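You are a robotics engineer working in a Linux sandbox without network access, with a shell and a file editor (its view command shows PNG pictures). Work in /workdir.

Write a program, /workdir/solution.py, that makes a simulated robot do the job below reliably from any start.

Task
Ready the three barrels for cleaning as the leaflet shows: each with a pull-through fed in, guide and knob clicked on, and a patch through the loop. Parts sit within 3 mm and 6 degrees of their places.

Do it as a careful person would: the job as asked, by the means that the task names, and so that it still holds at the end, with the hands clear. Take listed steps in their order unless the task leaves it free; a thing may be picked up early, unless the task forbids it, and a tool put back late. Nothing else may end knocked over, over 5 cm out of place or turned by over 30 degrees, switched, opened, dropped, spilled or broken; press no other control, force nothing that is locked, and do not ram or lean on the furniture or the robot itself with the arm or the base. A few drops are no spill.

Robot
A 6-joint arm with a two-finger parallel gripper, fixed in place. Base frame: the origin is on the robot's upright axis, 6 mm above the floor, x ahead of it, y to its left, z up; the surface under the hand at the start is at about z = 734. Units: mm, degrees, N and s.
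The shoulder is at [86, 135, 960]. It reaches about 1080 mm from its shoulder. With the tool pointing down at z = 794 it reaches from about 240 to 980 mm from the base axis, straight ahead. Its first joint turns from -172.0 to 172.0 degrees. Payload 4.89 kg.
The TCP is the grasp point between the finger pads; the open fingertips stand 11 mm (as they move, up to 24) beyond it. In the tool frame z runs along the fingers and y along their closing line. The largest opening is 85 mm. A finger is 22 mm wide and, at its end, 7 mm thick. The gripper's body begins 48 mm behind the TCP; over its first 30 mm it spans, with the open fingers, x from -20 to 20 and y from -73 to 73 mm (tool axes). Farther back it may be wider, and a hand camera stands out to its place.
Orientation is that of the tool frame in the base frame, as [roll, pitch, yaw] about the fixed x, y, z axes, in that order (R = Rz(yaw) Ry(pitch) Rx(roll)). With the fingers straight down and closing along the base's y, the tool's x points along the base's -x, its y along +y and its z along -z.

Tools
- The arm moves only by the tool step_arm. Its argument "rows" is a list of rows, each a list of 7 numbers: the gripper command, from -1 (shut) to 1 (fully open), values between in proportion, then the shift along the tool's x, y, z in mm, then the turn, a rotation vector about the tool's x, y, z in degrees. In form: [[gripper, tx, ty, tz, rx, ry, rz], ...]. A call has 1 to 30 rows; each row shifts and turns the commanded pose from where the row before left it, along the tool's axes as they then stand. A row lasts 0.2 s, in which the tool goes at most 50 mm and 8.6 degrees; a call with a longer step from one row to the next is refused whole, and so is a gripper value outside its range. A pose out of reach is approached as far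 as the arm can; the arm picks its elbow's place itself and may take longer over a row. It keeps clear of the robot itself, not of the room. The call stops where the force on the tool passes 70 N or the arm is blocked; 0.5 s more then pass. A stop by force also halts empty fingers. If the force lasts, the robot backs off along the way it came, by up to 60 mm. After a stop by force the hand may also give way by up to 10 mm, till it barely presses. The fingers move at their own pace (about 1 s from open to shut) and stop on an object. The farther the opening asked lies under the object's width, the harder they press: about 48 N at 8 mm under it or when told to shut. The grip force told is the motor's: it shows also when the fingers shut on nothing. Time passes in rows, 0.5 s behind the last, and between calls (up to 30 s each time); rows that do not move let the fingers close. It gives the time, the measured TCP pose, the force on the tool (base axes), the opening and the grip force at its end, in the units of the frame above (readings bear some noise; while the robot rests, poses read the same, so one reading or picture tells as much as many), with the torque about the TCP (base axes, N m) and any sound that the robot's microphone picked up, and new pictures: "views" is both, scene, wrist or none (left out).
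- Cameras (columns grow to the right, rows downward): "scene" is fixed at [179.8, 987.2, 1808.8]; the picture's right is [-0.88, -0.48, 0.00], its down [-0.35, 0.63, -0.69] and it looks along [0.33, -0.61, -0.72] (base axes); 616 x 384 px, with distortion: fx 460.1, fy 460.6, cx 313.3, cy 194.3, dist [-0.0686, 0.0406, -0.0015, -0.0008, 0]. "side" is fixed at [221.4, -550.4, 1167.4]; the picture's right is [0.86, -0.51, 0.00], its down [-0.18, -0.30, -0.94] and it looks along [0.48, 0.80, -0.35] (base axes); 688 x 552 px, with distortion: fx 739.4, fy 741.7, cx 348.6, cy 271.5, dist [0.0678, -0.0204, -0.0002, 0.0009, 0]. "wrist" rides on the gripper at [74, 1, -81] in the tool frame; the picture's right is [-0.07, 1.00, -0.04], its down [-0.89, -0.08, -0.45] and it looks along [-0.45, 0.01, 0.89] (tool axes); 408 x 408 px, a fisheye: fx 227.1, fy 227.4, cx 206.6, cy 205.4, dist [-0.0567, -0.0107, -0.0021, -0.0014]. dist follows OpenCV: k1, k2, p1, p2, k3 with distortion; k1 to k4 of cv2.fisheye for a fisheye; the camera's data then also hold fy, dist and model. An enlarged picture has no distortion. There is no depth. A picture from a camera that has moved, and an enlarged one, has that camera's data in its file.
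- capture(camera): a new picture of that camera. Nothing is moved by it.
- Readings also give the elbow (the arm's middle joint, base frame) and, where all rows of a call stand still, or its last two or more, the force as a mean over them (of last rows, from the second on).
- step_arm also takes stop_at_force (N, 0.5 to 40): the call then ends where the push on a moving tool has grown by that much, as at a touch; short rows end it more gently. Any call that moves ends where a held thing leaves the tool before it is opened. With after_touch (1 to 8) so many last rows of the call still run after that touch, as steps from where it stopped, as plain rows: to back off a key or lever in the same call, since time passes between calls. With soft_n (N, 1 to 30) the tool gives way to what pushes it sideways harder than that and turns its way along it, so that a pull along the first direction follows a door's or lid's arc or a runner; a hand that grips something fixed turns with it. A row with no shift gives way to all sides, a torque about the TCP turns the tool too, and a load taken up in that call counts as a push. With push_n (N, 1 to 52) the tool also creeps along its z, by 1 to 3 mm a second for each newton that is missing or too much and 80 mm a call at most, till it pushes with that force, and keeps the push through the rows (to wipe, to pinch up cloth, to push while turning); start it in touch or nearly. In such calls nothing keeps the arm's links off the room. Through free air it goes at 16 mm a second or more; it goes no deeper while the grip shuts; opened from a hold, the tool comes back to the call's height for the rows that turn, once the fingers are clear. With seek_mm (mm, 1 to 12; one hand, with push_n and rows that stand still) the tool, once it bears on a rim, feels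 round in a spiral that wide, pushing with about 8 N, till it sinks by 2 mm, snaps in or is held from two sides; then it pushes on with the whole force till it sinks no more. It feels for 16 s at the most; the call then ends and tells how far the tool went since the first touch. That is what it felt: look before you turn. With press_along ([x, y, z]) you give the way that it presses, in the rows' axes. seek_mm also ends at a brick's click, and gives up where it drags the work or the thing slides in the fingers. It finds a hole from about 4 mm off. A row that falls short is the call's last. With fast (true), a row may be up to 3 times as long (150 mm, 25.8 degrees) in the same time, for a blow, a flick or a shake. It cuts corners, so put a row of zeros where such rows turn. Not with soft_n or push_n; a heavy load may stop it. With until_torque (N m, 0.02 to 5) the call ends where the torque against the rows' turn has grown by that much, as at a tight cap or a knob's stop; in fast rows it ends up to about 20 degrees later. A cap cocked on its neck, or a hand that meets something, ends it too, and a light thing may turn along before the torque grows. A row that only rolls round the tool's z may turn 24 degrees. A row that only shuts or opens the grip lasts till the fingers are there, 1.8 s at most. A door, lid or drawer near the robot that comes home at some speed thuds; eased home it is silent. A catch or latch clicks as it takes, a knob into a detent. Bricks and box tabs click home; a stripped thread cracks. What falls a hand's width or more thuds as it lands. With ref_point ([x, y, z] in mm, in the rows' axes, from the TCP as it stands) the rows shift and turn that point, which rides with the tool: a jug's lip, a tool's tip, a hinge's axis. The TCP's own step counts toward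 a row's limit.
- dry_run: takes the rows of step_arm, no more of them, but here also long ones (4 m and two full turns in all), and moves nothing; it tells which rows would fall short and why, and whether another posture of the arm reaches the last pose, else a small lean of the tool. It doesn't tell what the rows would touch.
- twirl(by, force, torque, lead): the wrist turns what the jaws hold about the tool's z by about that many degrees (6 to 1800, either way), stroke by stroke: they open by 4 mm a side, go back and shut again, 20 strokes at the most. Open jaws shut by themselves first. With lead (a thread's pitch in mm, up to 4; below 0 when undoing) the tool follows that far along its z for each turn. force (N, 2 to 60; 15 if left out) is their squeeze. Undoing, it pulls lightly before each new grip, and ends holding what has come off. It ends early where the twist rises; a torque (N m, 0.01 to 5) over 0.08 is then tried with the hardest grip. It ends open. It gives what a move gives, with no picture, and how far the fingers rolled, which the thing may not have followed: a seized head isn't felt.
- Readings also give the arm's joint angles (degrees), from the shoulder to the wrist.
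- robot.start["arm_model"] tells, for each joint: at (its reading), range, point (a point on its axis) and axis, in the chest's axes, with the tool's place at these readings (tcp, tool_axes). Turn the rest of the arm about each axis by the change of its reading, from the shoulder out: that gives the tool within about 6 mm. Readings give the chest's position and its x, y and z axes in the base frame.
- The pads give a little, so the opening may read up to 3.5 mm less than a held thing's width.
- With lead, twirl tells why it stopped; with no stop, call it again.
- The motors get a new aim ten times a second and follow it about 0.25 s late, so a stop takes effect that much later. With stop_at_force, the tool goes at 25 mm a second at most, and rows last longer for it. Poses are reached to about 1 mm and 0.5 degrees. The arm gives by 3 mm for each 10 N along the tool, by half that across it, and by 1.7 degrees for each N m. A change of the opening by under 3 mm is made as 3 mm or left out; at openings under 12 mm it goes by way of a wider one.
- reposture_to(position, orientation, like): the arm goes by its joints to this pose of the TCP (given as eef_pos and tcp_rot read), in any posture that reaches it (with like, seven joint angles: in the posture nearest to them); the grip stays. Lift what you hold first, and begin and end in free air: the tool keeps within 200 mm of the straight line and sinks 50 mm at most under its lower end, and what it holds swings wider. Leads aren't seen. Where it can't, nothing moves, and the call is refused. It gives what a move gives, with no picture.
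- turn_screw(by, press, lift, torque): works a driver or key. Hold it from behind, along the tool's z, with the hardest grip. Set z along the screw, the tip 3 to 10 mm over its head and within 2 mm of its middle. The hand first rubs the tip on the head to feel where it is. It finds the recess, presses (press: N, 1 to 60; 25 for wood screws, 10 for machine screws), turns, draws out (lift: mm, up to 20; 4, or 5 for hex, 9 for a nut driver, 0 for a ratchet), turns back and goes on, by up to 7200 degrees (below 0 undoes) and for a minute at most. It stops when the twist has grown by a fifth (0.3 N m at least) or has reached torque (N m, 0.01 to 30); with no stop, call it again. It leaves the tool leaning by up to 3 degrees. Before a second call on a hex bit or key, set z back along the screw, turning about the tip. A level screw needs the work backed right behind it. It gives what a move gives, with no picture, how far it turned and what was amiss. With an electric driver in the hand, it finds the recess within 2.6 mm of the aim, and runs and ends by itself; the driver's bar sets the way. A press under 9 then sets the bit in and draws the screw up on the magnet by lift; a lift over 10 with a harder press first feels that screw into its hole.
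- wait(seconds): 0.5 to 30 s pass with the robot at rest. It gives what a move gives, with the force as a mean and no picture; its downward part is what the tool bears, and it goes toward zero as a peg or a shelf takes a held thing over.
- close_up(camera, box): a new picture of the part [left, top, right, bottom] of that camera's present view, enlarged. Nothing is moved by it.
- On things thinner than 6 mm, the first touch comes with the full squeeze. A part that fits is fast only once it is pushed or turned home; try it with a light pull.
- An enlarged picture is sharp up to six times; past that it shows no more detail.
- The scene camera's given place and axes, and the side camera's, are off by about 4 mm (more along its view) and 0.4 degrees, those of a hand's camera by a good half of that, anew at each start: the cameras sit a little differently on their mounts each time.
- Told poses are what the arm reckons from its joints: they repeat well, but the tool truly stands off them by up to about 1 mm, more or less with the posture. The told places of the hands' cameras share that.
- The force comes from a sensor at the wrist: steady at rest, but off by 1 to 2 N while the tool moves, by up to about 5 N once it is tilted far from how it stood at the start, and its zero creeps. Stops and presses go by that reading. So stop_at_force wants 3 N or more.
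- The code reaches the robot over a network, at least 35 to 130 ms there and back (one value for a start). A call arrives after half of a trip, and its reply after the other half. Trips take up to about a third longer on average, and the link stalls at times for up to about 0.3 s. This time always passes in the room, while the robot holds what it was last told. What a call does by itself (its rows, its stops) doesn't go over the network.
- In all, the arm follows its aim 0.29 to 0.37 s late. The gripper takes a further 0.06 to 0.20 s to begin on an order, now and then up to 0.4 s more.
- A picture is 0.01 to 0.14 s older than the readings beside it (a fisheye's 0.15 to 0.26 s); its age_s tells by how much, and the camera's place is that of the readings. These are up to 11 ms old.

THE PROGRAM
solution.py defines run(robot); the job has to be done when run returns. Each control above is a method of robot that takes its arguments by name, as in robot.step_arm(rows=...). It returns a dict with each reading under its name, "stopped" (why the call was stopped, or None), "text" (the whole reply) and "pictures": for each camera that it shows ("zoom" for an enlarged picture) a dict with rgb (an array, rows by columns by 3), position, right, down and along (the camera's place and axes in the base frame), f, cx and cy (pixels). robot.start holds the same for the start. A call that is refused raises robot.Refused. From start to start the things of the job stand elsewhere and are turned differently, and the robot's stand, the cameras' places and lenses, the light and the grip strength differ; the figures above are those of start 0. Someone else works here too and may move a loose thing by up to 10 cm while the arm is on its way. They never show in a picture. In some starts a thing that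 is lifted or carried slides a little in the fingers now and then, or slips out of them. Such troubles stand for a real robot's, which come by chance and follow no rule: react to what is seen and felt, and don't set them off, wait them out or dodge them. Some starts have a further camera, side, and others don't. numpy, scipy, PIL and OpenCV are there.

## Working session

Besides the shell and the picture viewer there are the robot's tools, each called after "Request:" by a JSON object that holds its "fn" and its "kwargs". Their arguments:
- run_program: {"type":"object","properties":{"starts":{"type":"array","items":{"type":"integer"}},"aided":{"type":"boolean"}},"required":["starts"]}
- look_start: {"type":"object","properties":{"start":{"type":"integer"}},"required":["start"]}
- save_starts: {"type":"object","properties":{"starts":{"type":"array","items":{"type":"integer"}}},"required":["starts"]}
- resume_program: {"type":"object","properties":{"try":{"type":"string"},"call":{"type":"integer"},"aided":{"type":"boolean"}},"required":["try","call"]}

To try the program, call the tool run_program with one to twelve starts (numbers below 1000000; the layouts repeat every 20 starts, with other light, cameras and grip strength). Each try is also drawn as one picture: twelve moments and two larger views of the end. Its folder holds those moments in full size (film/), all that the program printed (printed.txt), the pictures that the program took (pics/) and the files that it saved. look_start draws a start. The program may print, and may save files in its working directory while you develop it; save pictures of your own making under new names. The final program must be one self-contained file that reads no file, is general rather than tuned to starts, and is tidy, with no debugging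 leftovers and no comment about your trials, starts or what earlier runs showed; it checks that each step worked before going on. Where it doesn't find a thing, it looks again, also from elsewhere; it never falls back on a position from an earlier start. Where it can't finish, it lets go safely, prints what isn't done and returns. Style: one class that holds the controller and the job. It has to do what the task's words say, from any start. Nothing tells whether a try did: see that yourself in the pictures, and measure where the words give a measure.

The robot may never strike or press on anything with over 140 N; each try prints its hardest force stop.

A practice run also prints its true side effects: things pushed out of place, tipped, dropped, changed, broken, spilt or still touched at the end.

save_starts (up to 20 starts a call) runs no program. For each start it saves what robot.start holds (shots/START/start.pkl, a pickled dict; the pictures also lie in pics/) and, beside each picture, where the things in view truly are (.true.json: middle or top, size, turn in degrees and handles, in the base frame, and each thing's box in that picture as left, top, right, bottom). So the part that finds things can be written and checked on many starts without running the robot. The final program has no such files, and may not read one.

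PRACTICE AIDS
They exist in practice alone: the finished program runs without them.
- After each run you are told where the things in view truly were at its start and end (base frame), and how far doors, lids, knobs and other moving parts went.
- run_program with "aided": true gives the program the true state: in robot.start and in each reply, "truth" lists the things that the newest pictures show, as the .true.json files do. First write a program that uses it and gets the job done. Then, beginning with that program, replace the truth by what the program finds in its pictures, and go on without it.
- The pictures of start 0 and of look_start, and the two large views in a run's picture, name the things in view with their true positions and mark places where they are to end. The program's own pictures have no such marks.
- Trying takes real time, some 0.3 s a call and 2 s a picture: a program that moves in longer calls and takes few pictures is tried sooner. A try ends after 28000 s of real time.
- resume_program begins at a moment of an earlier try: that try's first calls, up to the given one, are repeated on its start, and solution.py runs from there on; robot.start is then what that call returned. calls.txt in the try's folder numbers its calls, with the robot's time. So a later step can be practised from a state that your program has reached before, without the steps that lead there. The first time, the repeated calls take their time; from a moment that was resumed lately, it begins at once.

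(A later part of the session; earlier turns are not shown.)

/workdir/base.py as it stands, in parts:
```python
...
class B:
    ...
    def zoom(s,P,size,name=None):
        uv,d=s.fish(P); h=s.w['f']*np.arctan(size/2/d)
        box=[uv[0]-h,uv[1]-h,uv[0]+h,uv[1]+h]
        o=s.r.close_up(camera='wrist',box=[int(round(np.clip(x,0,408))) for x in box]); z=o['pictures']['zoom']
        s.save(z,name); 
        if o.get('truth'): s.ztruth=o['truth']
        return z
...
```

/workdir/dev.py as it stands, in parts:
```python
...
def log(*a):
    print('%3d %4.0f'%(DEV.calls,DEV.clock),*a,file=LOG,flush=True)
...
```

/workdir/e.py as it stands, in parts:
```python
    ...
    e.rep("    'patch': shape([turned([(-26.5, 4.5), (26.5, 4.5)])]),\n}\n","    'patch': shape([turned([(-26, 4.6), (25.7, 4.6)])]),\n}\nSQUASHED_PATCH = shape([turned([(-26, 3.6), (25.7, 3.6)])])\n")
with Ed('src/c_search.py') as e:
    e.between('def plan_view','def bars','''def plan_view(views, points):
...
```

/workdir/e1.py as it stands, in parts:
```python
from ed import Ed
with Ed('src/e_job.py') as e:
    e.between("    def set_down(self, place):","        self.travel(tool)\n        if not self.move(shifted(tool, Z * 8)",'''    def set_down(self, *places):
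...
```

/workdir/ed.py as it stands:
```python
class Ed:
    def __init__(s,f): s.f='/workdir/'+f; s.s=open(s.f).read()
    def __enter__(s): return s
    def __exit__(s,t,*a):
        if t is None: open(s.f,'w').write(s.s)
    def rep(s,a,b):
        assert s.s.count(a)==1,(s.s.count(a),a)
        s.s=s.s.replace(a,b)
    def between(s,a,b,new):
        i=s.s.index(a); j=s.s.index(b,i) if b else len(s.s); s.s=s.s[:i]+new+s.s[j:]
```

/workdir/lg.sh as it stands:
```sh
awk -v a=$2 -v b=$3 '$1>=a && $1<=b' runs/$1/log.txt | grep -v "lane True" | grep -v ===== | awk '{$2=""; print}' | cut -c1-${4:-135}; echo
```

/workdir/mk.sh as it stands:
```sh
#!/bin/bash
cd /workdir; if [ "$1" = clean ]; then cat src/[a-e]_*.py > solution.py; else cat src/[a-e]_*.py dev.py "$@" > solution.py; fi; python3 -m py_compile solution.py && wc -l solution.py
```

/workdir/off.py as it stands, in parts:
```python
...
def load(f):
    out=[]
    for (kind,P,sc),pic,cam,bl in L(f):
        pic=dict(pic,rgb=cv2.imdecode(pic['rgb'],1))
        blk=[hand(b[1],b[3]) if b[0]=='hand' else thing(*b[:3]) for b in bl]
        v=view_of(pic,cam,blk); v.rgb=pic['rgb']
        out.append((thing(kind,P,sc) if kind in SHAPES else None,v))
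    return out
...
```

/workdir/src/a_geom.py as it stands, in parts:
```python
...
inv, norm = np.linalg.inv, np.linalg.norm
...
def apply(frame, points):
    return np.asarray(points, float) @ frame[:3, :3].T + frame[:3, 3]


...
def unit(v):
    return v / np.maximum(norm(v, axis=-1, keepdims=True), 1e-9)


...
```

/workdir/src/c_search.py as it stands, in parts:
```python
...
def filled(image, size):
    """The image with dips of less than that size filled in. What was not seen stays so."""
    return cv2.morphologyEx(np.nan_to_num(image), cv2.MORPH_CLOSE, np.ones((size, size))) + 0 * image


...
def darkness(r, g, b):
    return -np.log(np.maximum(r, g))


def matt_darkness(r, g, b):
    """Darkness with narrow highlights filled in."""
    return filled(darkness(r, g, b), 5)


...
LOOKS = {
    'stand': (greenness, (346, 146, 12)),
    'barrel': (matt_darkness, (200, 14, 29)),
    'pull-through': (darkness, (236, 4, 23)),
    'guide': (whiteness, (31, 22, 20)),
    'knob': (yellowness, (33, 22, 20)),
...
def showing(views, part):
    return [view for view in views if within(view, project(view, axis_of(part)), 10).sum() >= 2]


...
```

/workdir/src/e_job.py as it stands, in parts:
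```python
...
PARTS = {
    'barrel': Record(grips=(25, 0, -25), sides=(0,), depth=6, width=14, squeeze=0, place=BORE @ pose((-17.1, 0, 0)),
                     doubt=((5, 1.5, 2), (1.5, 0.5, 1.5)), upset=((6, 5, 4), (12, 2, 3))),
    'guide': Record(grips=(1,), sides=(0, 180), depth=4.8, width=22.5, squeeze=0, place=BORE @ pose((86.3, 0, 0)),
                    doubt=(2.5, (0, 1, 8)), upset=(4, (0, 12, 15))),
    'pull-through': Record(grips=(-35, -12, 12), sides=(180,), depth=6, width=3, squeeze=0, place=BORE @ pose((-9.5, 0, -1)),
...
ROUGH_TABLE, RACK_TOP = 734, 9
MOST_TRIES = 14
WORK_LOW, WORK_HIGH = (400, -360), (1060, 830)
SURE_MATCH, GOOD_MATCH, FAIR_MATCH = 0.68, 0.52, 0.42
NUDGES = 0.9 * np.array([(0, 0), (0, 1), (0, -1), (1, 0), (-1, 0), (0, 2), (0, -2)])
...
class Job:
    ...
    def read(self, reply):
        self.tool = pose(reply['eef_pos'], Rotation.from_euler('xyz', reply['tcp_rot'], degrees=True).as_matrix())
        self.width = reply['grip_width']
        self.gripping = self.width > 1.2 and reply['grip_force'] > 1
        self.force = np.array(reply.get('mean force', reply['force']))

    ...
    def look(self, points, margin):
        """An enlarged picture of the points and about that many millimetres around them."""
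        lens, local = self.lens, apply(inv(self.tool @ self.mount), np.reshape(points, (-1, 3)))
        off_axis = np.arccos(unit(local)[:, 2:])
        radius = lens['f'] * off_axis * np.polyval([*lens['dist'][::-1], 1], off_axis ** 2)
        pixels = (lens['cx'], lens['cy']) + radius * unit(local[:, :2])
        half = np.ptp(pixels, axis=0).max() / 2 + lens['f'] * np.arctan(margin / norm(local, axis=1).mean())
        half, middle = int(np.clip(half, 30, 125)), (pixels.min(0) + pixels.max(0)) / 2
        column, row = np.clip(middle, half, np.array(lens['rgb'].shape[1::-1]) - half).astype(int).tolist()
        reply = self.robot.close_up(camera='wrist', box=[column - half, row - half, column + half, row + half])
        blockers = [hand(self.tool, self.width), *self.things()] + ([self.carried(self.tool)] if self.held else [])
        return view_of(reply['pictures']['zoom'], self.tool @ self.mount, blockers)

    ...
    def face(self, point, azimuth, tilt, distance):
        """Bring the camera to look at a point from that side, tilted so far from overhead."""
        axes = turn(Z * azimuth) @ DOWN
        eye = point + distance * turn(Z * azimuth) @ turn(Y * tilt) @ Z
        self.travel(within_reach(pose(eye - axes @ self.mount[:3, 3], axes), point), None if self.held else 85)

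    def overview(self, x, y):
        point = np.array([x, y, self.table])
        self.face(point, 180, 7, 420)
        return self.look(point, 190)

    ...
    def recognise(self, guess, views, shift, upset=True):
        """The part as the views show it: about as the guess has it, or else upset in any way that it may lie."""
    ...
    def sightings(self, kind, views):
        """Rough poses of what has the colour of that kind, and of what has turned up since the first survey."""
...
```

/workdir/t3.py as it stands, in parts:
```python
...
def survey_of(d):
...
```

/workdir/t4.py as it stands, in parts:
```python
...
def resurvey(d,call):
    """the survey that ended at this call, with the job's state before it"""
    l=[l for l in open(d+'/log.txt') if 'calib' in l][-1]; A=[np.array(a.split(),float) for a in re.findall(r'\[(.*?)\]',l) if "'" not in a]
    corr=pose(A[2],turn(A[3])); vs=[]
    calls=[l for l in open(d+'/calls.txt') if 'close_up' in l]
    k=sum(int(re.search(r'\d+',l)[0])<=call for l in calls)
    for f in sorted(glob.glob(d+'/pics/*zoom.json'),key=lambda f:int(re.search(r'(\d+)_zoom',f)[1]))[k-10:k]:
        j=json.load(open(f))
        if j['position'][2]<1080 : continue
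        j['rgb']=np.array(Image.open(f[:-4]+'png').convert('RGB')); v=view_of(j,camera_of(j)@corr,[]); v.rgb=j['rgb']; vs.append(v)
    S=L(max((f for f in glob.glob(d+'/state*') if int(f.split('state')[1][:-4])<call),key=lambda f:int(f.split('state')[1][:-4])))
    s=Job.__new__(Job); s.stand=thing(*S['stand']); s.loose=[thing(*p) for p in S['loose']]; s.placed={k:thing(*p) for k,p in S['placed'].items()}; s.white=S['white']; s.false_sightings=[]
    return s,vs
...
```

View /workdir/v/m.png

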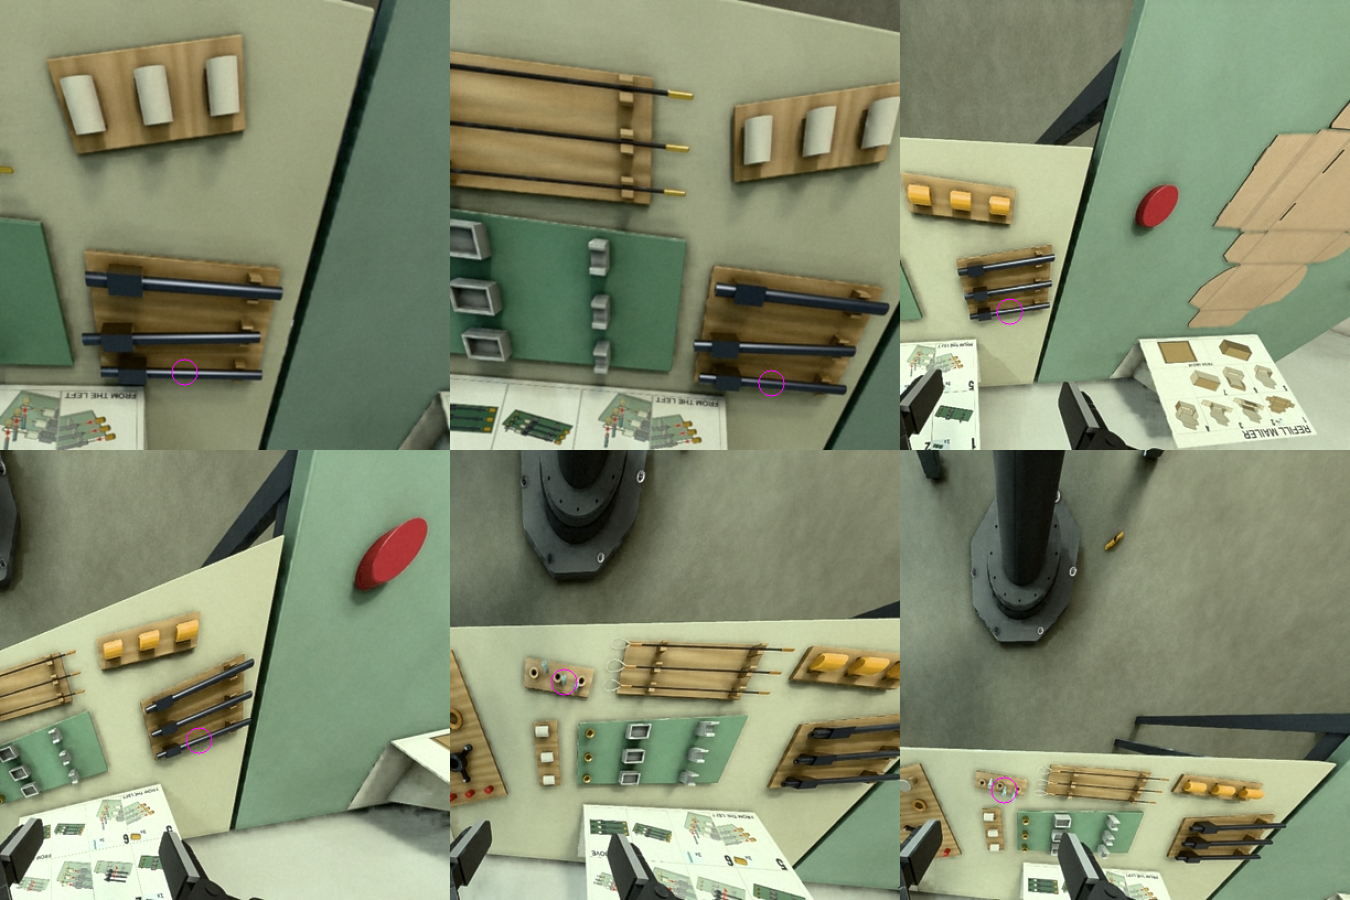

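```bash
cd /workdir && for s in 102 109; do grep close_up runs/049_start$s/calls.txt | head -2 | cut -c1-200; ls runs/049_start$s/pics | head -8 | tr '\n' ' '; cat runs/049_start$s/pics/000_wrist.json | tr -d '\n ' ; echo; cat $(ls runs/049_start$s/pics/*zoom.json | head -1) | tr -d '\n '; echo; done; python - <<'EOF'
import glob,json,re
from PIL import Image
o=[]
for d in sorted(glob.glob('runs/04[4-9]*')):
    try:
        w=json.load(open(d+'/pics/000_wrist.json')); z=json.load(open(sorted(glob.glob(d+'/pics/*zoom.json'))[0]))
        o.append((d.split('start')[1],round(w['f']),round(z['f'])))
    except Exception as e: pass
print(sorted(set(o),key=lambda t:t[2])[:14])
EOF
```

```text
2 4.3 s close_up
4 6.7 s close_up
000_scene.json 000_scene.png 000_side.json 000_side.png 000_wrist.json 000_wrist.png 002_zoom.json 002_zoom.png {"position":[382.2,369.0,1152.9],"right":[-0.087,0.9962,-0.0123],"down":[0.8721,0.082,0.4823],"along":[0.4815,0.0312,-0.8759],"f":223.8,"cx":208.1,"cy":199.4,"fy":224.1,"dist":[-0.0638,-0.0145,-0.0034,-0.001],"model":"fisheye","age_s":0.186}
{"position":[569.5,-169.6,1150.7],"right":[-0.0871,0.9962,-0.0108],"down":[0.8716,0.0815,0.4835],"along":[0.4826,0.0327,-0.8753],"f":287.1,"cx":204.1,"cy":390.6,"age_s":0.173}
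2 2.1 s close_up
4 4.2 s close_up
000_scene.json 000_scene.png 000_side.json 000_side.png 000_wrist.json 000_wrist.png 002_zoom.json 002_zoom.png {"position":[426.2,-79.6,1101.0],"right":[-0.052,0.9944,-0.0916],"down":[0.8857,0.0883,0.4558],"along":[0.4614,-0.0575,-0.8854],"f":248.2,"cx":216.2,"cy":202.4,"fy":248.6,"dist":[-0.0975,-0.0448,-0.0024,-0.0002],"model":"fisheye","age_s":0.183}
{"position":[568.9,-170.2,1150.5],"right":[-0.0518,0.9945,-0.091],"down":[0.8861,0.0878,0.4551],"along":[0.4605,-0.0571,-0.8858],"f":149.1,"cx":88.0,"cy":319.6,"age_s":0.198}
[('109', 248, 149), ('68', 226, 269), ('60', 232, 279), ('88', 234, 281), ('62', 220, 286), ('102', 224, 287), ('101', 228, 288), ('50', 223, 297), ('66', 227, 300), ('58', 219, 301), ('69', 220, 302), ('83', 224, 303), ('104', 228, 303), ('110', 223, 305)]
```

```bash
cd /workdir && ls runs/049_start102 | grep -v "^d0\|state" | tr '\n' ' '; cat > t10.py <<'EOF'
exec(open('t3.py').read().split("if __name__")[0])
def steel(r,g,b): return filled(darkness(r,g,b)+0.7*np.minimum(np.log(b/np.maximum(r,g)),0.05),5)
def steel2(r,g,b): return filled(darkness(r,g,b)+1.5*np.minimum(np.log(b/np.maximum(r,g)),0.05),5)
for d in sys.argv[1:]:
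    s,vs=survey_of(d); s.first_views=None; o=d.split('start')[1]; T=[]; RR=[]
    for f in (steel2,steel,matt_darkness):
        LOOKS['barrel']=(f,LOOKS['barrel'][1]); R=s.sightings('barrel',vs); RR.append(R)
        if not T: T=[p for p in (s.recognise(r,showing(vs,r),PARTS['barrel'].doubt[0],False) for r in R) if p.match>0.68]
        o+=' | '+' '.join(next(('%d:%.2f'%(i,r.score) for i,r in enumerate(R) if norm((r.pose-t.pose)[:2,3])<12),'--') for t in T)
    print(o,flush=True)
EOF
(python t10.py runs/049* runs/047* > v/a.txt & python t10.py runs/046* runs/048_start8[89] runs/048_start90 runs/045* > v/b.txt; wait); cat v/a.txt v/b.txt
```

```text
calls.txt film film.png log.txt moves.txt pics printed.txt solution.py 100 | 0:1.00 1:0.98 2:0.75 | 1:0.98 0:1.00 2:0.72 | 0:1.00 1:0.97 4:0.74
101 | 0:1.00 1:0.95 2:0.66 | 0:1.00 1:0.97 2:0.77 | 2:0.91 3:0.84 4:0.74
102 | 0:1.00 1:0.84 3:0.53 | 0:1.00 2:0.78 5:0.53 | 1:0.86 4:0.51 --
103 | 0:1.00 1:1.00 2:0.79 | 0:1.00 1:0.99 2:0.82 | 1:0.99 0:1.00 2:0.83
104 | 0:1.00 1:0.95 2:0.70 | 0:1.00 1:0.91 2:0.76 | 2:0.88 3:0.80 1:0.97
105 | 0:1.00 1:0.82 2:0.80 | 0:1.00 2:0.81 3:0.77 | 1:0.71 2:0.65 5:0.55
106 | 0:1.00 1:0.87 2:0.59 | 0:1.00 1:0.85 2:0.68 | 0:1.00 2:0.85 1:0.87
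107 | 0:1.00 1:0.94 2:0.59 | 0:1.00 1:0.93 2:0.61 | 0:1.00 1:0.93 3:0.66
109 | 0:1.00 1:0.81 3:0.52 | 0:1.00 2:0.79 5:0.52 | 2:0.66 4:0.46 --
110 | 0:1.00 1:1.00 2:0.65 | 0:1.00 1:1.00 2:0.70 | 2:0.94 0:1.00 4:0.87
111 | 0:1.00 1:0.90 2:0.58 | 0:1.00 1:0.91 2:0.58 | 0:1.00 1:0.87 3:0.71
112 | 0:1.00 1:0.96 2:0.86 | 0:1.00 1:0.98 2:0.84 | 1:0.98 0:1.00 3:0.76
80 | 0:1.00 1:0.92 2:0.77 | 0:1.00 1:0.91 3:0.74 | 2:0.97 3:0.86 4:0.69
81 | 0:1.00 1:0.96 2:0.58 | 0:1.00 1:0.96 3:0.63 | 1:0.98 2:0.93 4:0.70
82 | 0:1.00 1:0.76 2:0.57 | 0:1.00 1:0.72 2:0.64 | 0:1.00 4:0.62 5:0.60
83 | 0:1.00 1:0.95 2:0.67 | 0:1.00 1:0.95 2:0.66 | 0:1.00 1:0.96 3:0.64
84 | 0:1.00 1:0.97 2:0.86 | 0:1.00 1:0.98 2:0.95 | 1:0.86 2:0.83 0:1.00
85 | 0:1.00 1:0.70 3:0.58 | 0:1.00 2:0.72 4:0.62 | 1:0.60 -- 7:0.39
86 | 0:1.00 1:0.88 2:0.64 | 0:1.00 1:0.82 2:0.62 | 1:0.83 3:0.75 4:0.60
87 | 0:1.00 1:0.91 2:0.69 | 0:1.00 1:0.92 2:0.71 | 0:1.00 1:0.95 3:0.73
60 | 0:1.00 1:0.95 2:0.79 | 0:1.00 1:0.91 3:0.75 | 1:0.82 2:0.74 3:0.58
61 | 0:1.00 1:0.94 2:0.59 | 0:1.00 1:0.97 2:0.68 | 0:1.00 2:0.98 3:0.88
62 | 0:1.00 1:0.81 2:0.53 | 0:1.00 2:0.75 4:0.51 | 2:0.73 4:0.54 6:0.46
63 | 0:1.00 1:0.96 2:0.78 | 1:0.99 0:1.00 2:0.80 | 0:1.00 1:0.99 2:0.82
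64 | 0:1.00 1:0.96 2:0.70 | 0:1.00 1:0.98 2:0.81 | 1:0.99 0:1.00 2:0.95
65 | 0:1.00 1:0.81 3:0.68 | 0:1.00 3:0.81 4:0.69 | 2:0.74 4:0.55 5:0.55
66 | 0:1.00 1:0.87 2:0.65 | 0:1.00 1:0.86 2:0.70 | 0:1.00 1:0.87 4:0.80
67 | 0:1.00 1:0.92 2:0.57 | 0:1.00 1:0.91 2:0.58 | 0:1.00 1:0.97 6:0.58
68 | 0:1.00 1:0.91 2:0.58 | 0:1.00 1:0.89 2:0.67 | 0:1.00 2:0.91 4:0.83
69 | 0:1.00 1:0.93 2:0.62 | 0:1.00 1:0.91 2:0.70 | 2:0.71 3:0.69 4:0.61
73 | 0:1.00 1:0.90 2:0.72 | 0:1.00 1:0.86 2:0.70 | 0:1.00 1:0.84 4:0.70
78 | 0:1.00 1:0.88 2:0.66 | 0:1.00 1:0.87 2:0.73 | 0:1.00 1:0.88 2:0.81
88 | 0:1.00 1:0.88 2:0.72 | 0:1.00 1:0.84 2:0.76 | 2:0.81 3:0.64 4:0.59
89 | 0:1.00 1:0.96 2:0.57 | 0:1.00 1:0.96 2:0.66 | 3:0.85 1:0.88 2:0.85
90 | 0:1.00 1:0.95 2:0.65 | 0:1.00 1:0.95 2:0.73 | 1:0.98 3:0.93 4:0.80
50 | 0:1.00 1:0.92 2:0.67 | 0:1.00 1:0.92 2:0.73 | 1:0.88 3:0.80 4:0.69
51 | 0:1.00 1:0.86 2:0.66 | 0:1.00 1:0.88 2:0.72 | 0:1.00 1:0.87 3:0.82
52 | 0:1.00 1:1.00 2:0.85 | 0:1.00 1:0.98 2:0.76 | 0:1.00 1:0.99 5:0.66
53 | 0:1.00 1:0.93 -- | 0:1.00 1:0.91 -- | 0:1.00 1:0.88 --
54 | 0:1.00 1:0.96 2:0.96 | 0:1.00 1:0.95 2:0.93 | 1:0.98 0:1.00 2:0.93
55 | 0:1.00 1:0.96 2:0.85 | 1:0.95 0:1.00 2:0.81 | 1:0.96 0:1.00 2:0.85
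56 | 0:1.00 1:0.72 2:0.66 | 0:1.00 1:0.69 2:0.66 | 0:1.00 3:0.69 4:0.64
57 | 0:1.00 1:0.97 2:0.93 | 1:0.97 0:1.00 2:0.93 | 2:0.82 0:1.00 1:0.88
58 | 0:1.00 1:0.94 2:0.61 | 0:1.00 1:0.91 2:0.63 | 0:1.00 1:0.98 3:0.73
59 | 0:1.00 1:0.96 2:0.72 | 0:1.00 1:0.95 2:0.77 | 0:1.00 1:0.94 2:0.84
```

```bash
cd /workdir && python - <<'EOF'
from ed import Ed
with Ed('src/c_search.py') as e:
    e.rep('''def matt_darkness(r, g, b):
    """Darkness with narrow highlights filled in."""
    return filled(darkness(r, g, b), 5)
''','''def steeliness(r, g, b):
    """Darkness that is neither brown nor green, with narrow highlights filled in."""
    return filled(darkness(r, g, b) + 1.5 * np.minimum(np.log(b / np.maximum(r, g)), 0.05), 5)
''')
    e.rep("(matt_darkness,","(steeliness,")
with Ed('src/e_job.py') as e:
    e.between('''        lens, local = self.lens, apply(inv(self.tool @ self.mount)''','''        column, row = np.clip(middle''','''        def radius(off_axis):
            return lens['f'] * off_axis * np.polyval([*lens['dist'][::-1], 1], off_axis ** 2)

        lens, local = self.lens, apply(inv(self.tool @ self.mount), np.reshape(points, (-1, 3)))
        pixels = radius(np.arccos(unit(local)[:, 2:])) * unit(local[:, :2])
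        middle = (pixels.min(0) + pixels.max(0)) / 2
        half = np.ptp(pixels, axis=0).max() / 2 + lens['f'] * np.arctan(margin / norm(local, axis=1).mean())
        half -= 0.75 * max(norm(np.abs(middle) + half) - radius(np.radians(WIDEST_SIGHT)), 0)
        half, middle = int(np.clip(half, 30, 125)), middle + (lens['cx'], lens['cy'])
''')
    e.rep("MOST_TRIES = 14\n","MOST_TRIES = 14\nWIDEST_SIGHT = 57\n")
EOF
grep -n "def look(self" -A18 src/e_job.py; sed -i "s/s.false_sightings=\[\]$/s.false_sightings=[]; s.first_views=None/" t4.py; python t4.py 2>&1 | grep -v "^    "
```

```text
203:    def look(self, points, margin):
204-        """An enlarged picture of the points and about that many millimetres around them."""
205-        def radius(off_axis):
206-            return lens['f'] * off_axis * np.polyval([*lens['dist'][::-1], 1], off_axis ** 2)
207-
208-        lens, local = self.lens, apply(inv(self.tool @ self.mount), np.reshape(points, (-1, 3)))
209-        pixels = radius(np.arccos(unit(local)[:, 2:])) * unit(local[:, :2])
210-        middle = (pixels.min(0) + pixels.max(0)) / 2
211-        half = np.ptp(pixels, axis=0).max() / 2 + lens['f'] * np.arctan(margin / norm(local, axis=1).mean())
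212-        half -= 0.75 * max(norm(np.abs(middle) + half) - radius(np.radians(WIDEST_SIGHT)), 0)
213-        half, middle = int(np.clip(half, 30, 125)), middle + (lens['cx'], lens['cy'])
214-        column, row = np.clip(middle, half, np.array(lens['rgb'].shape[1::-1]) - half).astype(int).tolist()
215-        reply = self.robot.close_up(camera='wrist', box=[column - half, row - half, column + half, row + half])
216-        blockers = [hand(self.tool, self.width), *self.things()] + ([self.carried(self.tool)] if self.held else [])
217-        return view_of(reply['pictures']['zoom'], self.tool @ self.mount, blockers)
218-
219-    def look_along(self, part):
220-        """Enlarged pictures of those stretches of a part that are before the camera."""
221-        low, high = part.shape.low[0], part.shape.high[0]
047_start80 10 87s (771, 204) [array([772., 493., 759.]), array([757., 184., 765.])]
047_start82 10 84s (734, 294) [array([725., 293., 745.])]
047_start86 10 5s (804, 80) [array([683., 229., 754.]), array([715., 231., 754.]), array([802.,  80., 750.])]
```

```bash
cd /workdir && ./mk.sh
```

```text
1723 solution.py
```

Request:
{"fn": "run_program", "kwargs": {"starts": [102,109,110]}}

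```text
start 102: the program ran to its end; ended at 1367 s after 912 calls; force stops 0; side effects: none; picture: runs/050_start102/film.png
truly, at the start (base frame, mm): cleaning stand middle [841.0, 234.0, 756.0], turned -91.0 degrees; pistol barrel middle [811.0, 560.0, 755.0], turned -92.0 degrees; pull-through middle [663.0, 246.0, 756.0], turned -179.0 degrees; rolled patch middle [708.0, -11.0, 767.0], turned -132.0 degrees; pistol barrel middle [872.0, 544.0, 755.0], turned -88.0 degrees; pull-through middle [696.0, 247.0, 756.0], turned 1.0 degrees; rolled patch middle [709.0, -35.0, 767.0], turned 89.0 degrees; pistol barrel middle [923.0, 557.0, 755.0], turned -92.0 degrees; pull-through middle [729.0, 247.0, 756.0], turned 1.0 degrees; rolled patch middle [726.0, -96.0, 767.0], turned -158.0 degrees; bore guide middle [659.0, 584.0, 749.0], turned -168.0 degrees; pull knob middle [798.0, -38.0, 752.0], turned 18.0 degrees; bore guide middle [670.0, 529.0, 749.0], turned -168.0 degrees; pull knob middle [855.0, -29.0, 752.0], turned 100.0 degrees; bore guide middle [681.0, 474.0, 749.0], turned -168.0 degrees; pull knob middle [912.0, -21.0, 752.0], turned 100.0 degrees
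truly, at the end (base frame, mm): cleaning stand middle [841.0, 234.0, 756.0], turned -91.0 degrees; pistol barrel middle [897.0, 252.0, 773.0], turned -91.0 degrees; pull-through middle [896.0, 198.0, 778.0], turned 179.0 degrees; rolled patch middle [708.0, -11.0, 767.0], turned -132.0 degrees; pistol barrel middle [841.0, 253.0, 773.0], turned -91.0 degrees; pull-through middle [840.0, 193.0, 778.0], turned -1.0 degrees; rolled patch middle [709.0, -35.0, 767.0], turned 89.0 degrees; pistol barrel middle [785.0, 254.0, 773.0], turned -91.0 degrees; pull-through middle [784.0, 194.0, 778.0], turned -1.0 degrees; rolled patch middle [726.0, -96.0, 767.0], turned -158.0 degrees; bore guide middle [783.0, 145.0, 779.0], turned -43.0 degrees; pull knob middle [798.0, -38.0, 752.0], turned 18.0 degrees; bore guide middle [838.0, 144.0, 779.0], turned -40.0 degrees; pull knob middle [855.0, -29.0, 752.0], turned 100.0 degrees; bore guide middle [895.0, 143.0, 779.0], turned -60.0 degrees; pull knob middle [912.0, -21.0, 752.0], turned 100.0 degrees
283 the pull-through sticks in the bore
303 the pull-through sticks in the bore
314 the pull-through sticks in the bore
324 the pull-through sticks in the bore
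344 the pull-through sticks in the bore
397 the pull-through sticks in the bore
409 the pull-through sticks in the bore
420 the pull-through sticks in the bore
431 the pull-through sticks in the bore
449 the pull-through sticks in the bore
498 the pull-through sticks in the bore
512 the pull-through sticks in the bore
522 the pull-through sticks in the bore
532 the pull-through sticks in the bore
551 the pull-through sticks in the bore
562 the pull-through sticks in the bore
574 the pull-through sticks in the bore
584 the pull-through sticks in the bore
604 the pull-through sticks in the bore
614 the pull-through sticks in the bore
626 the pull-through sticks in the bore
638 the pull-through sticks in the bore
648 the pull-through sticks in the bore
667 the pull-through sticks in the bore
677 the pull-through sticks in the bore
689 the pull-through sticks in the bore
701 the pull-through sticks in the bore
712 the pull-through sticks in the bore
732 the pull-through sticks in the bore
744 the pull-through sticks in the bore
754 the pull-through sticks in the bore
764 the pull-through sticks in the bore
784 the pull-through sticks in the bore
794 the pull-through sticks in the bore
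804 the pull-through sticks in the bore
816 the pull-through sticks in the bore
836 the pull-through sticks in the bore
847 the pull-through sticks in the bore
857 the pull-through sticks in the bore
867 the pull-through sticks in the bore
887 the pull-through sticks in the bore
899 the pull-through sticks in the bore
Not done: pull-through in 3 of the 3 lanes.
Not done: knob in 3 of the 3 lanes.
Not done: patch in 3 of the 3 lanes.
calls 912 pics 274 real 1256 cpu 62

start 109: the program ran to its end; ended at 1181 s after 861 calls; force stops 0; side effects: none; picture: runs/050_start109/film.png
truly, at the start (base frame, mm): cleaning stand middle [847.0, 223.0, 769.0], turned -84.0 degrees; pistol barrel middle [771.0, 581.0, 768.0], turned -80.0 degrees; pull-through middle [670.0, 235.0, 768.0], turned -180.0 degrees; rolled patch middle [736.0, 40.0, 778.0], turned 114.0 degrees; pistol barrel middle [820.0, 590.0, 768.0], turned -80.0 degrees; pull-through middle [699.0, 235.0, 768.0], turned 0.0 degrees; rolled patch middle [726.0, 16.0, 778.0], turned -121.0 degrees; pistol barrel middle [869.0, 598.0, 768.0], turned -80.0 degrees; pull-through middle [728.0, 235.0, 768.0], turned 0.0 degrees; rolled patch middle [709.0, -18.0, 778.0], turned 80.0 degrees; bore guide middle [816.0, -22.0, 763.0], turned -86.0 degrees; pull knob middle [687.0, 564.0, 765.0], turned -2.0 degrees; bore guide middle [871.0, -7.0, 763.0], turned -82.0 degrees; pull knob middle [684.0, 503.0, 765.0], turned -2.0 degrees; bore guide middle [926.0, 1.0, 763.0], turned -82.0 degrees; pull knob middle [682.0, 443.0, 765.0], turned -2.0 degrees
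truly, at the end (base frame, mm): cleaning stand middle [847.0, 223.0, 769.0], turned -84.0 degrees; pistol barrel middle [894.0, 245.0, 784.0], turned -84.0 degrees; pull-through middle [901.0, 184.0, 788.0], turned -174.0 degrees; rolled patch middle [736.0, 40.0, 778.0], turned 114.0 degrees; pistol barrel middle [845.0, 240.0, 784.0], turned -84.0 degrees; pull-through middle [852.0, 179.0, 788.0], turned 6.0 degrees; rolled patch middle [726.0, 16.0, 778.0], turned -121.0 degrees; pistol barrel middle [796.0, 235.0, 784.0], turned -85.0 degrees; pull-through middle [799.0, 211.0, 787.0], turned 6.0 degrees; rolled patch middle [812.0, 81.0, 789.0], turned 80.0 degrees; bore guide middle [904.0, 150.0, 789.0], turned -34.0 degrees; pull knob middle [687.0, 564.0, 765.0], turned -2.0 degrees; bore guide middle [855.0, 145.0, 789.0], turned -26.0 degrees; pull knob middle [684.0, 503.0, 765.0], turned -2.0 degrees; bore guide middle [805.0, 139.0, 789.0], turned -112.0 degrees; pull knob middle [786.0, 357.0, 787.0], turned 134.0 degrees
287 the pull-through sticks in the bore
297 the pull-through sticks in the bore
309 the pull-through sticks in the bore
319 the pull-through sticks in the bore
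337 the pull-through sticks in the bore
388 the pull-through sticks in the bore
399 the pull-through sticks in the bore
411 the pull-through sticks in the bore
421 the pull-through sticks in the bore
441 the pull-through sticks in the bore
492 the pull-through sticks in the bore
531 the pull-through sticks in the bore
541 the pull-through sticks in the bore
553 the pull-through sticks in the bore
573 the pull-through sticks in the bore
585 the pull-through sticks in the bore
597 the pull-through sticks in the bore
609 the pull-through sticks in the bore
620 the pull-through sticks in the bore
638 the pull-through sticks in the bore
650 the pull-through sticks in the bore
660 the pull-through sticks in the bore
670 the pull-through sticks in the bore
690 the pull-through sticks in the bore
702 the pull-through sticks in the bore
714 the pull-through sticks in the bore
724 the pull-through sticks in the bore
744 the pull-through sticks in the bore
755 the pull-through sticks in the bore
Not done: pull-through in 2 of the 3 lanes.
Not done: knob in 2 of the 3 lanes.
Not done: patch in 2 of the 3 lanes.
calls 861 pics 273 real 1132 cpu 65

start 110: the program ran to its end; ended at 1068 s after 766 calls; force stops 0; side effects: none; picture: runs/050_start110/film.png
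truly, at the start (base frame, mm): cleaning stand middle [834.0, 283.0, 766.0], turned -78.0 degrees; pistol barrel middle [732.0, 544.0, 765.0], turned -71.0 degrees; pull-through middle [661.0, 242.0, 765.0], turned -163.0 degrees; rolled patch middle [701.0, -14.0, 775.0], turned 15.0 degrees; pistol barrel middle [778.0, 560.0, 765.0], turned -71.0 degrees; pull-through middle [689.0, 250.0, 765.0], turned 17.0 degrees; rolled patch middle [721.0, -51.0, 775.0], turned 141.0 degrees; pistol barrel middle [823.0, 576.0, 765.0], turned -71.0 degrees; pull-through middle [716.0, 258.0, 765.0], turned 17.0 degrees; rolled patch middle [722.0, -84.0, 775.0], turned 119.0 degrees; bore guide middle [874.0, 22.0, 762.0], turned -97.0 degrees; pull knob middle [650.0, 651.0, 762.0], turned -19.0 degrees; bore guide middle [927.0, 16.0, 762.0], turned -97.0 degrees; pull knob middle [631.0, 594.0, 762.0], turned -19.0 degrees; bore guide middle [980.0, 10.0, 762.0], turned -97.0 degrees; pull knob middle [612.0, 537.0, 762.0], turned -19.0 degrees
truly, at the end (base frame, mm): cleaning stand middle [834.0, 283.0, 766.0], turned -78.0 degrees; pistol barrel middle [878.0, 310.0, 781.0], turned -78.0 degrees; pull-through middle [892.0, 246.0, 784.0], turned -168.0 degrees; rolled patch middle [863.0, 151.0, 786.0], turned 16.0 degrees; pistol barrel middle [830.0, 299.0, 781.0], turned -78.0 degrees; pull-through middle [835.0, 277.0, 784.0], turned 13.0 degrees; rolled patch middle [816.0, 141.0, 786.0], turned 140.0 degrees; pistol barrel middle [783.0, 289.0, 781.0], turned -78.0 degrees; pull-through middle [788.0, 266.0, 784.0], turned 13.0 degrees; rolled patch middle [722.0, -84.0, 775.0], turned 119.0 degrees; bore guide middle [898.0, 218.0, 786.0], turned -71.0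 degrees; pull knob middle [652.0, 651.0, 762.0], turned -19.0 degrees; bore guide middle [850.0, 207.0, 786.0], turned -159.0 degrees; pull knob middle [757.0, 407.0, 784.0], turned 135.0 degrees; bore guide middle [803.0, 197.0, 786.0], turned 10.0 degrees; pull knob middle [804.0, 418.0, 784.0], turned 156.0 degrees
279 the pull-through sticks in the bore
291 the pull-through sticks in the bore
302 the pull-through sticks in the bore
314 the pull-through sticks in the bore
334 the pull-through sticks in the bore
464 the pull-through sticks in the bore
474 the pull-through sticks in the bore
486 the pull-through sticks in the bore
506 the pull-through sticks in the bore
517 the pull-through sticks in the bore
527 the pull-through sticks in the bore
537 the pull-through sticks in the bore
555 the pull-through sticks in the bore
567 the pull-through sticks in the bore
Not done: pull-through in 1 of the 3 lanes.
Not done: knob in 1 of the 3 lanes.
Not done: patch in 1 of the 3 lanes.
calls 766 pics 269 real 885 cpu 63
```

```bash
cd /workdir && bash lg.sh 050_start110 255 303 150; awk '$1>=266 && $1<=291' runs/050_start110/moves.txt | cut -c1-150; diff <(grep -A32 "def feed_rod" src_046_backup/e_job.py) <(grep -A32 "def feed_rod" src/e_job.py)
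```

```text
259  held 0.82 w 2.3 [ 0.1 -0.2 0.1] [0. 0.5 0.2] d044_held
261  held 0.86 w 2.3 [ 0.2 -0.4 -0.5] [-0. -0.4 0.3] d045_held
278  lane False 0.00 0.15 0.00 [-0. -0. 0.] [ 0. 0. -0.] barrel [-0.3 0.5] d050_lane
279  MISHAP the pull-through sticks in the bore
290  lane False 0.00 0.00 0.00 [0. 0. 0.] [0. 0. 0.] barrel [-0.3 0.4] d053_lane
291  MISHAP the pull-through sticks in the bore
301  lane False 0.00 0.00 0.19 [0. 0. 0.] [ 0. 0. -0.] barrel [-0.3 0.4] d055_lane
302  MISHAP the pull-through sticks in the bore

266 [904.5, 190.7, 832.5] [179.8, 0.5, 102.1] F [0.3, 0.2, -0.5] M [-0.02, 0.04, -0.02] w 14.0 0.0 2 
267 [904.5, 191.0, 846.9] [179.8, 0.5, 102.1] F [-0.1, 0.6, -0.2] M [-0.1, -0.06, -0.02] w 14.0 0.0 1 
268 [915.6, 136.1, 870.1] [179.8, 0.5, 102.6] F [-0.18, 0.53, -0.21] M [-0.13, -0.02, -0.03] w 0.0 47.2 7 
270 [951.4, -13.5, 845.9] [-179.7, 0.3, 103.1] F [0.05, -0.16, -0.27] M [-0.01, -0.03, -0.01] w 0.0 47.3 6 
271 [951.0, -14.0, 790.6] [179.9, 0.5, 102.6] F [0.0, 0.8, 0.3] M [-0.12, -0.02, 0.0] w 0.0 47.3 8 8
272 [951.0, -14.0, 790.9] [179.9, 0.5, 102.6] F [0.0, 0.7, 0.1] M [-0.12, -0.02, 0.01] w 0.0 47.2 2 
273 [944.2, 16.0, 797.8] [179.9, 0.5, 103.1] F [0.2, 0.2, -0.5] M [-0.08, -0.01, -0.02] w 0.0 48.2 9 3.5
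275 [936.5, 45.5, 802.6] [-179.7, 0.4, 102.6] F [0.0, -0.1, 0.7] M [-0.03, -0.04, 0.0] w 0.0 48.2 9 3.5
277 [930.0, 75.4, 801.9] [179.8, 0.6, 102.6] F [-0.8, 0.0, 0.2] M [0.0, -0.14, -0.01] w 0.0 47.3 9 3.5
279 [930.1, 71.0, 832.0] [179.8, 0.6, 102.6] F [-0.3, 0.5, 0.3] M [-0.08, -0.03, -0.03] w 0.0 46.9 5 
280 [930.1, 71.0, 831.9] [179.8, 0.6, 102.6] F [-0.22, 0.61, 0.38] M [-0.1, -0.04, -0.04] w 0.0 47.5 3 
281 [930.5, 71.1, 846.9] [179.8, 0.6, 102.6] F [-0.5, 0.6, 0.0] M [-0.08, -0.1, -0.03] w 0.0 47.6 1 
282 [915.6, 136.4, 870.1] [-179.9, 0.5, 103.1] F [-0.06, 0.54, 0.07] M [-0.04, 0.0, -0.02] w 0.0 47.3 4 
284 [938.5, 36.8, 846.0] [-179.9, 0.6, 102.6] F [-0.1, 0.08, 0.41] M [-0.11, -0.06, 0.01] w 0.0 47.0 5 
285 [939.1, 38.5, 802.5] [-179.9, 0.6, 102.6] F [-0.1, 1.5, -0.1] M [-0.22, -0.04, 0.0] w 0.0 47.4 7 8
286 [939.1, 37.6, 802.6] [179.9, 0.2, 103.1] F [-0.2, 0.6, 0.4] M [-0.07, -0.04, -0.01] w 0.0 47.0 2 
287 [932.5, 67.6, 802.3] [-179.9, 0.6, 102.6] F [0.1, 0.4, 0.1] M [-0.05, -0.03, -0.01] w 0.0 47.7 9 3.5
289 [924.7, 96.5, 801.6] [-179.9, 0.6, 102.6] F [0.4, 0.2, 0.5] M [-0.03, 0.01, -0.01] w 0.0 47.2 9 3.5
291 [925.5, 93.8, 832.5] [-179.9, 0.6, 102.6] F [0.3, 0.5, 0.2] M [-0.07, 0.03, -0.03] w 0.0 47.6 4 
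```

```bash
cd /workdir && python - <<'EOF'
from ed import Ed
with Ed('src/e_job.py') as e:
    e.between('''        def radius(off_axis):''','''        column, row = np.clip(middle''','''        lens, local = self.lens, apply(inv(self.tool @ self.mount), np.reshape(points, (-1, 3)))
        off_axis = np.arccos(unit(local)[:, 2:])
        radius = lens['f'] * off_axis * np.polyval([*lens['dist'][::-1], 1], off_axis ** 2)
        pixels = (lens['cx'], lens['cy']) + radius * unit(local[:, :2])
        half = np.ptp(pixels, axis=0).max() / 2 + lens['f'] * np.arctan(margin / norm(local, axis=1).mean())
        half, middle = int(np.clip(half, 30, 125)), (pixels.min(0) + pixels.max(0)) / 2
''')
    e.rep("WIDEST_SIGHT = 57\n","")
    e.rep("self.face(point, 180, 7, 420)","self.face(point, 180, 11, 420)")
EOF
diff <(grep -A14 "def look(self" src_046_backup/e_job.py) <(grep -A14 "def look(self" src/e_job.py); ./mk.sh; grep -h "stock\|glance" runs/050*/log.txt | cut -c1-140
```

```text
1719 solution.py
 29   41 stock barrel [810.7 561.  757. ] 0.83 [872.4 545.2 757.1] 0.85 [923.1 557.9 756.5] 0.82
 29   41 stock guide [680.7 474.8 746.6] 0.87 [669.3 529.8 746.8] 0.87 [658.  584.8 746.7] 0.87
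 29   41 stock pull-through [695.5 266.  752.8] 0.80 [662.1 265.5 753.1] 0.81 [728.  266.6 753.4] 0.81
 29   41 stock knob [797.5 -37.6 749.1] 0.82 [853.9 -28.6 749. ] 0.77 [911.2 -20.3 748.7] 0.73
 29   41 stock patch [726.  -95.3 762.7] 0.77 [708.6 -34.8 764.3] 0.78 [707.7 -11.  765. ] 0.77
 29   36 stock barrel [821.2 590.  769.7] 0.89 [772.4 581.6 769.4] 0.81 [869.9 598.4 769.6] 0.91
 29   36 stock guide [926.5   0.7 761.1] 0.89 [870.9  -7.4 760.8] 0.87 [816.2 -22.  760.8] 0.83
 29   36 stock pull-through [699.4 251.3 765.7] 0.79 [670.  251.1 765.9] 0.77 [728.  251.3 765.8] 0.76
 29   36 stock knob [682.5 442.6 762.1] 0.79 [685.  503.  762.2] 0.80 [687.8 563.4 762.9] 0.80
 29   36 stock patch [708.3 -18.6 776.8] 0.84 [734.9  39.7 777.8] 0.80 [726.   16.3 777.8] 0.76
 29   39 stock barrel [778.3 560.6 768.4] 0.79 [732.8 544.2 766.9] 0.79 [823.2 576.4 768.6] 0.77
 29   39 stock guide [927.6  16.4 759.8] 0.85 [874.6  22.6 759.9] 0.85 [980.9  10.7 760. ] 0.85
 29   39 stock pull-through [684.7 265.4 763.5] 0.71 [711.4 273.5 763.9] 0.73 [657.1 256.8 763.8] 0.72
 29   39 stock knob [631.1 594.1 760.9] 0.78 [650.  650.7 761.1] 0.72 [611.  535.3 761.9] 0.74
 29   39 stock patch [722.2 -85.1 773.2] 0.75 [701.  -14.3 774.6] 0.83 [721.  -51.9 773.7] 0.82
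```

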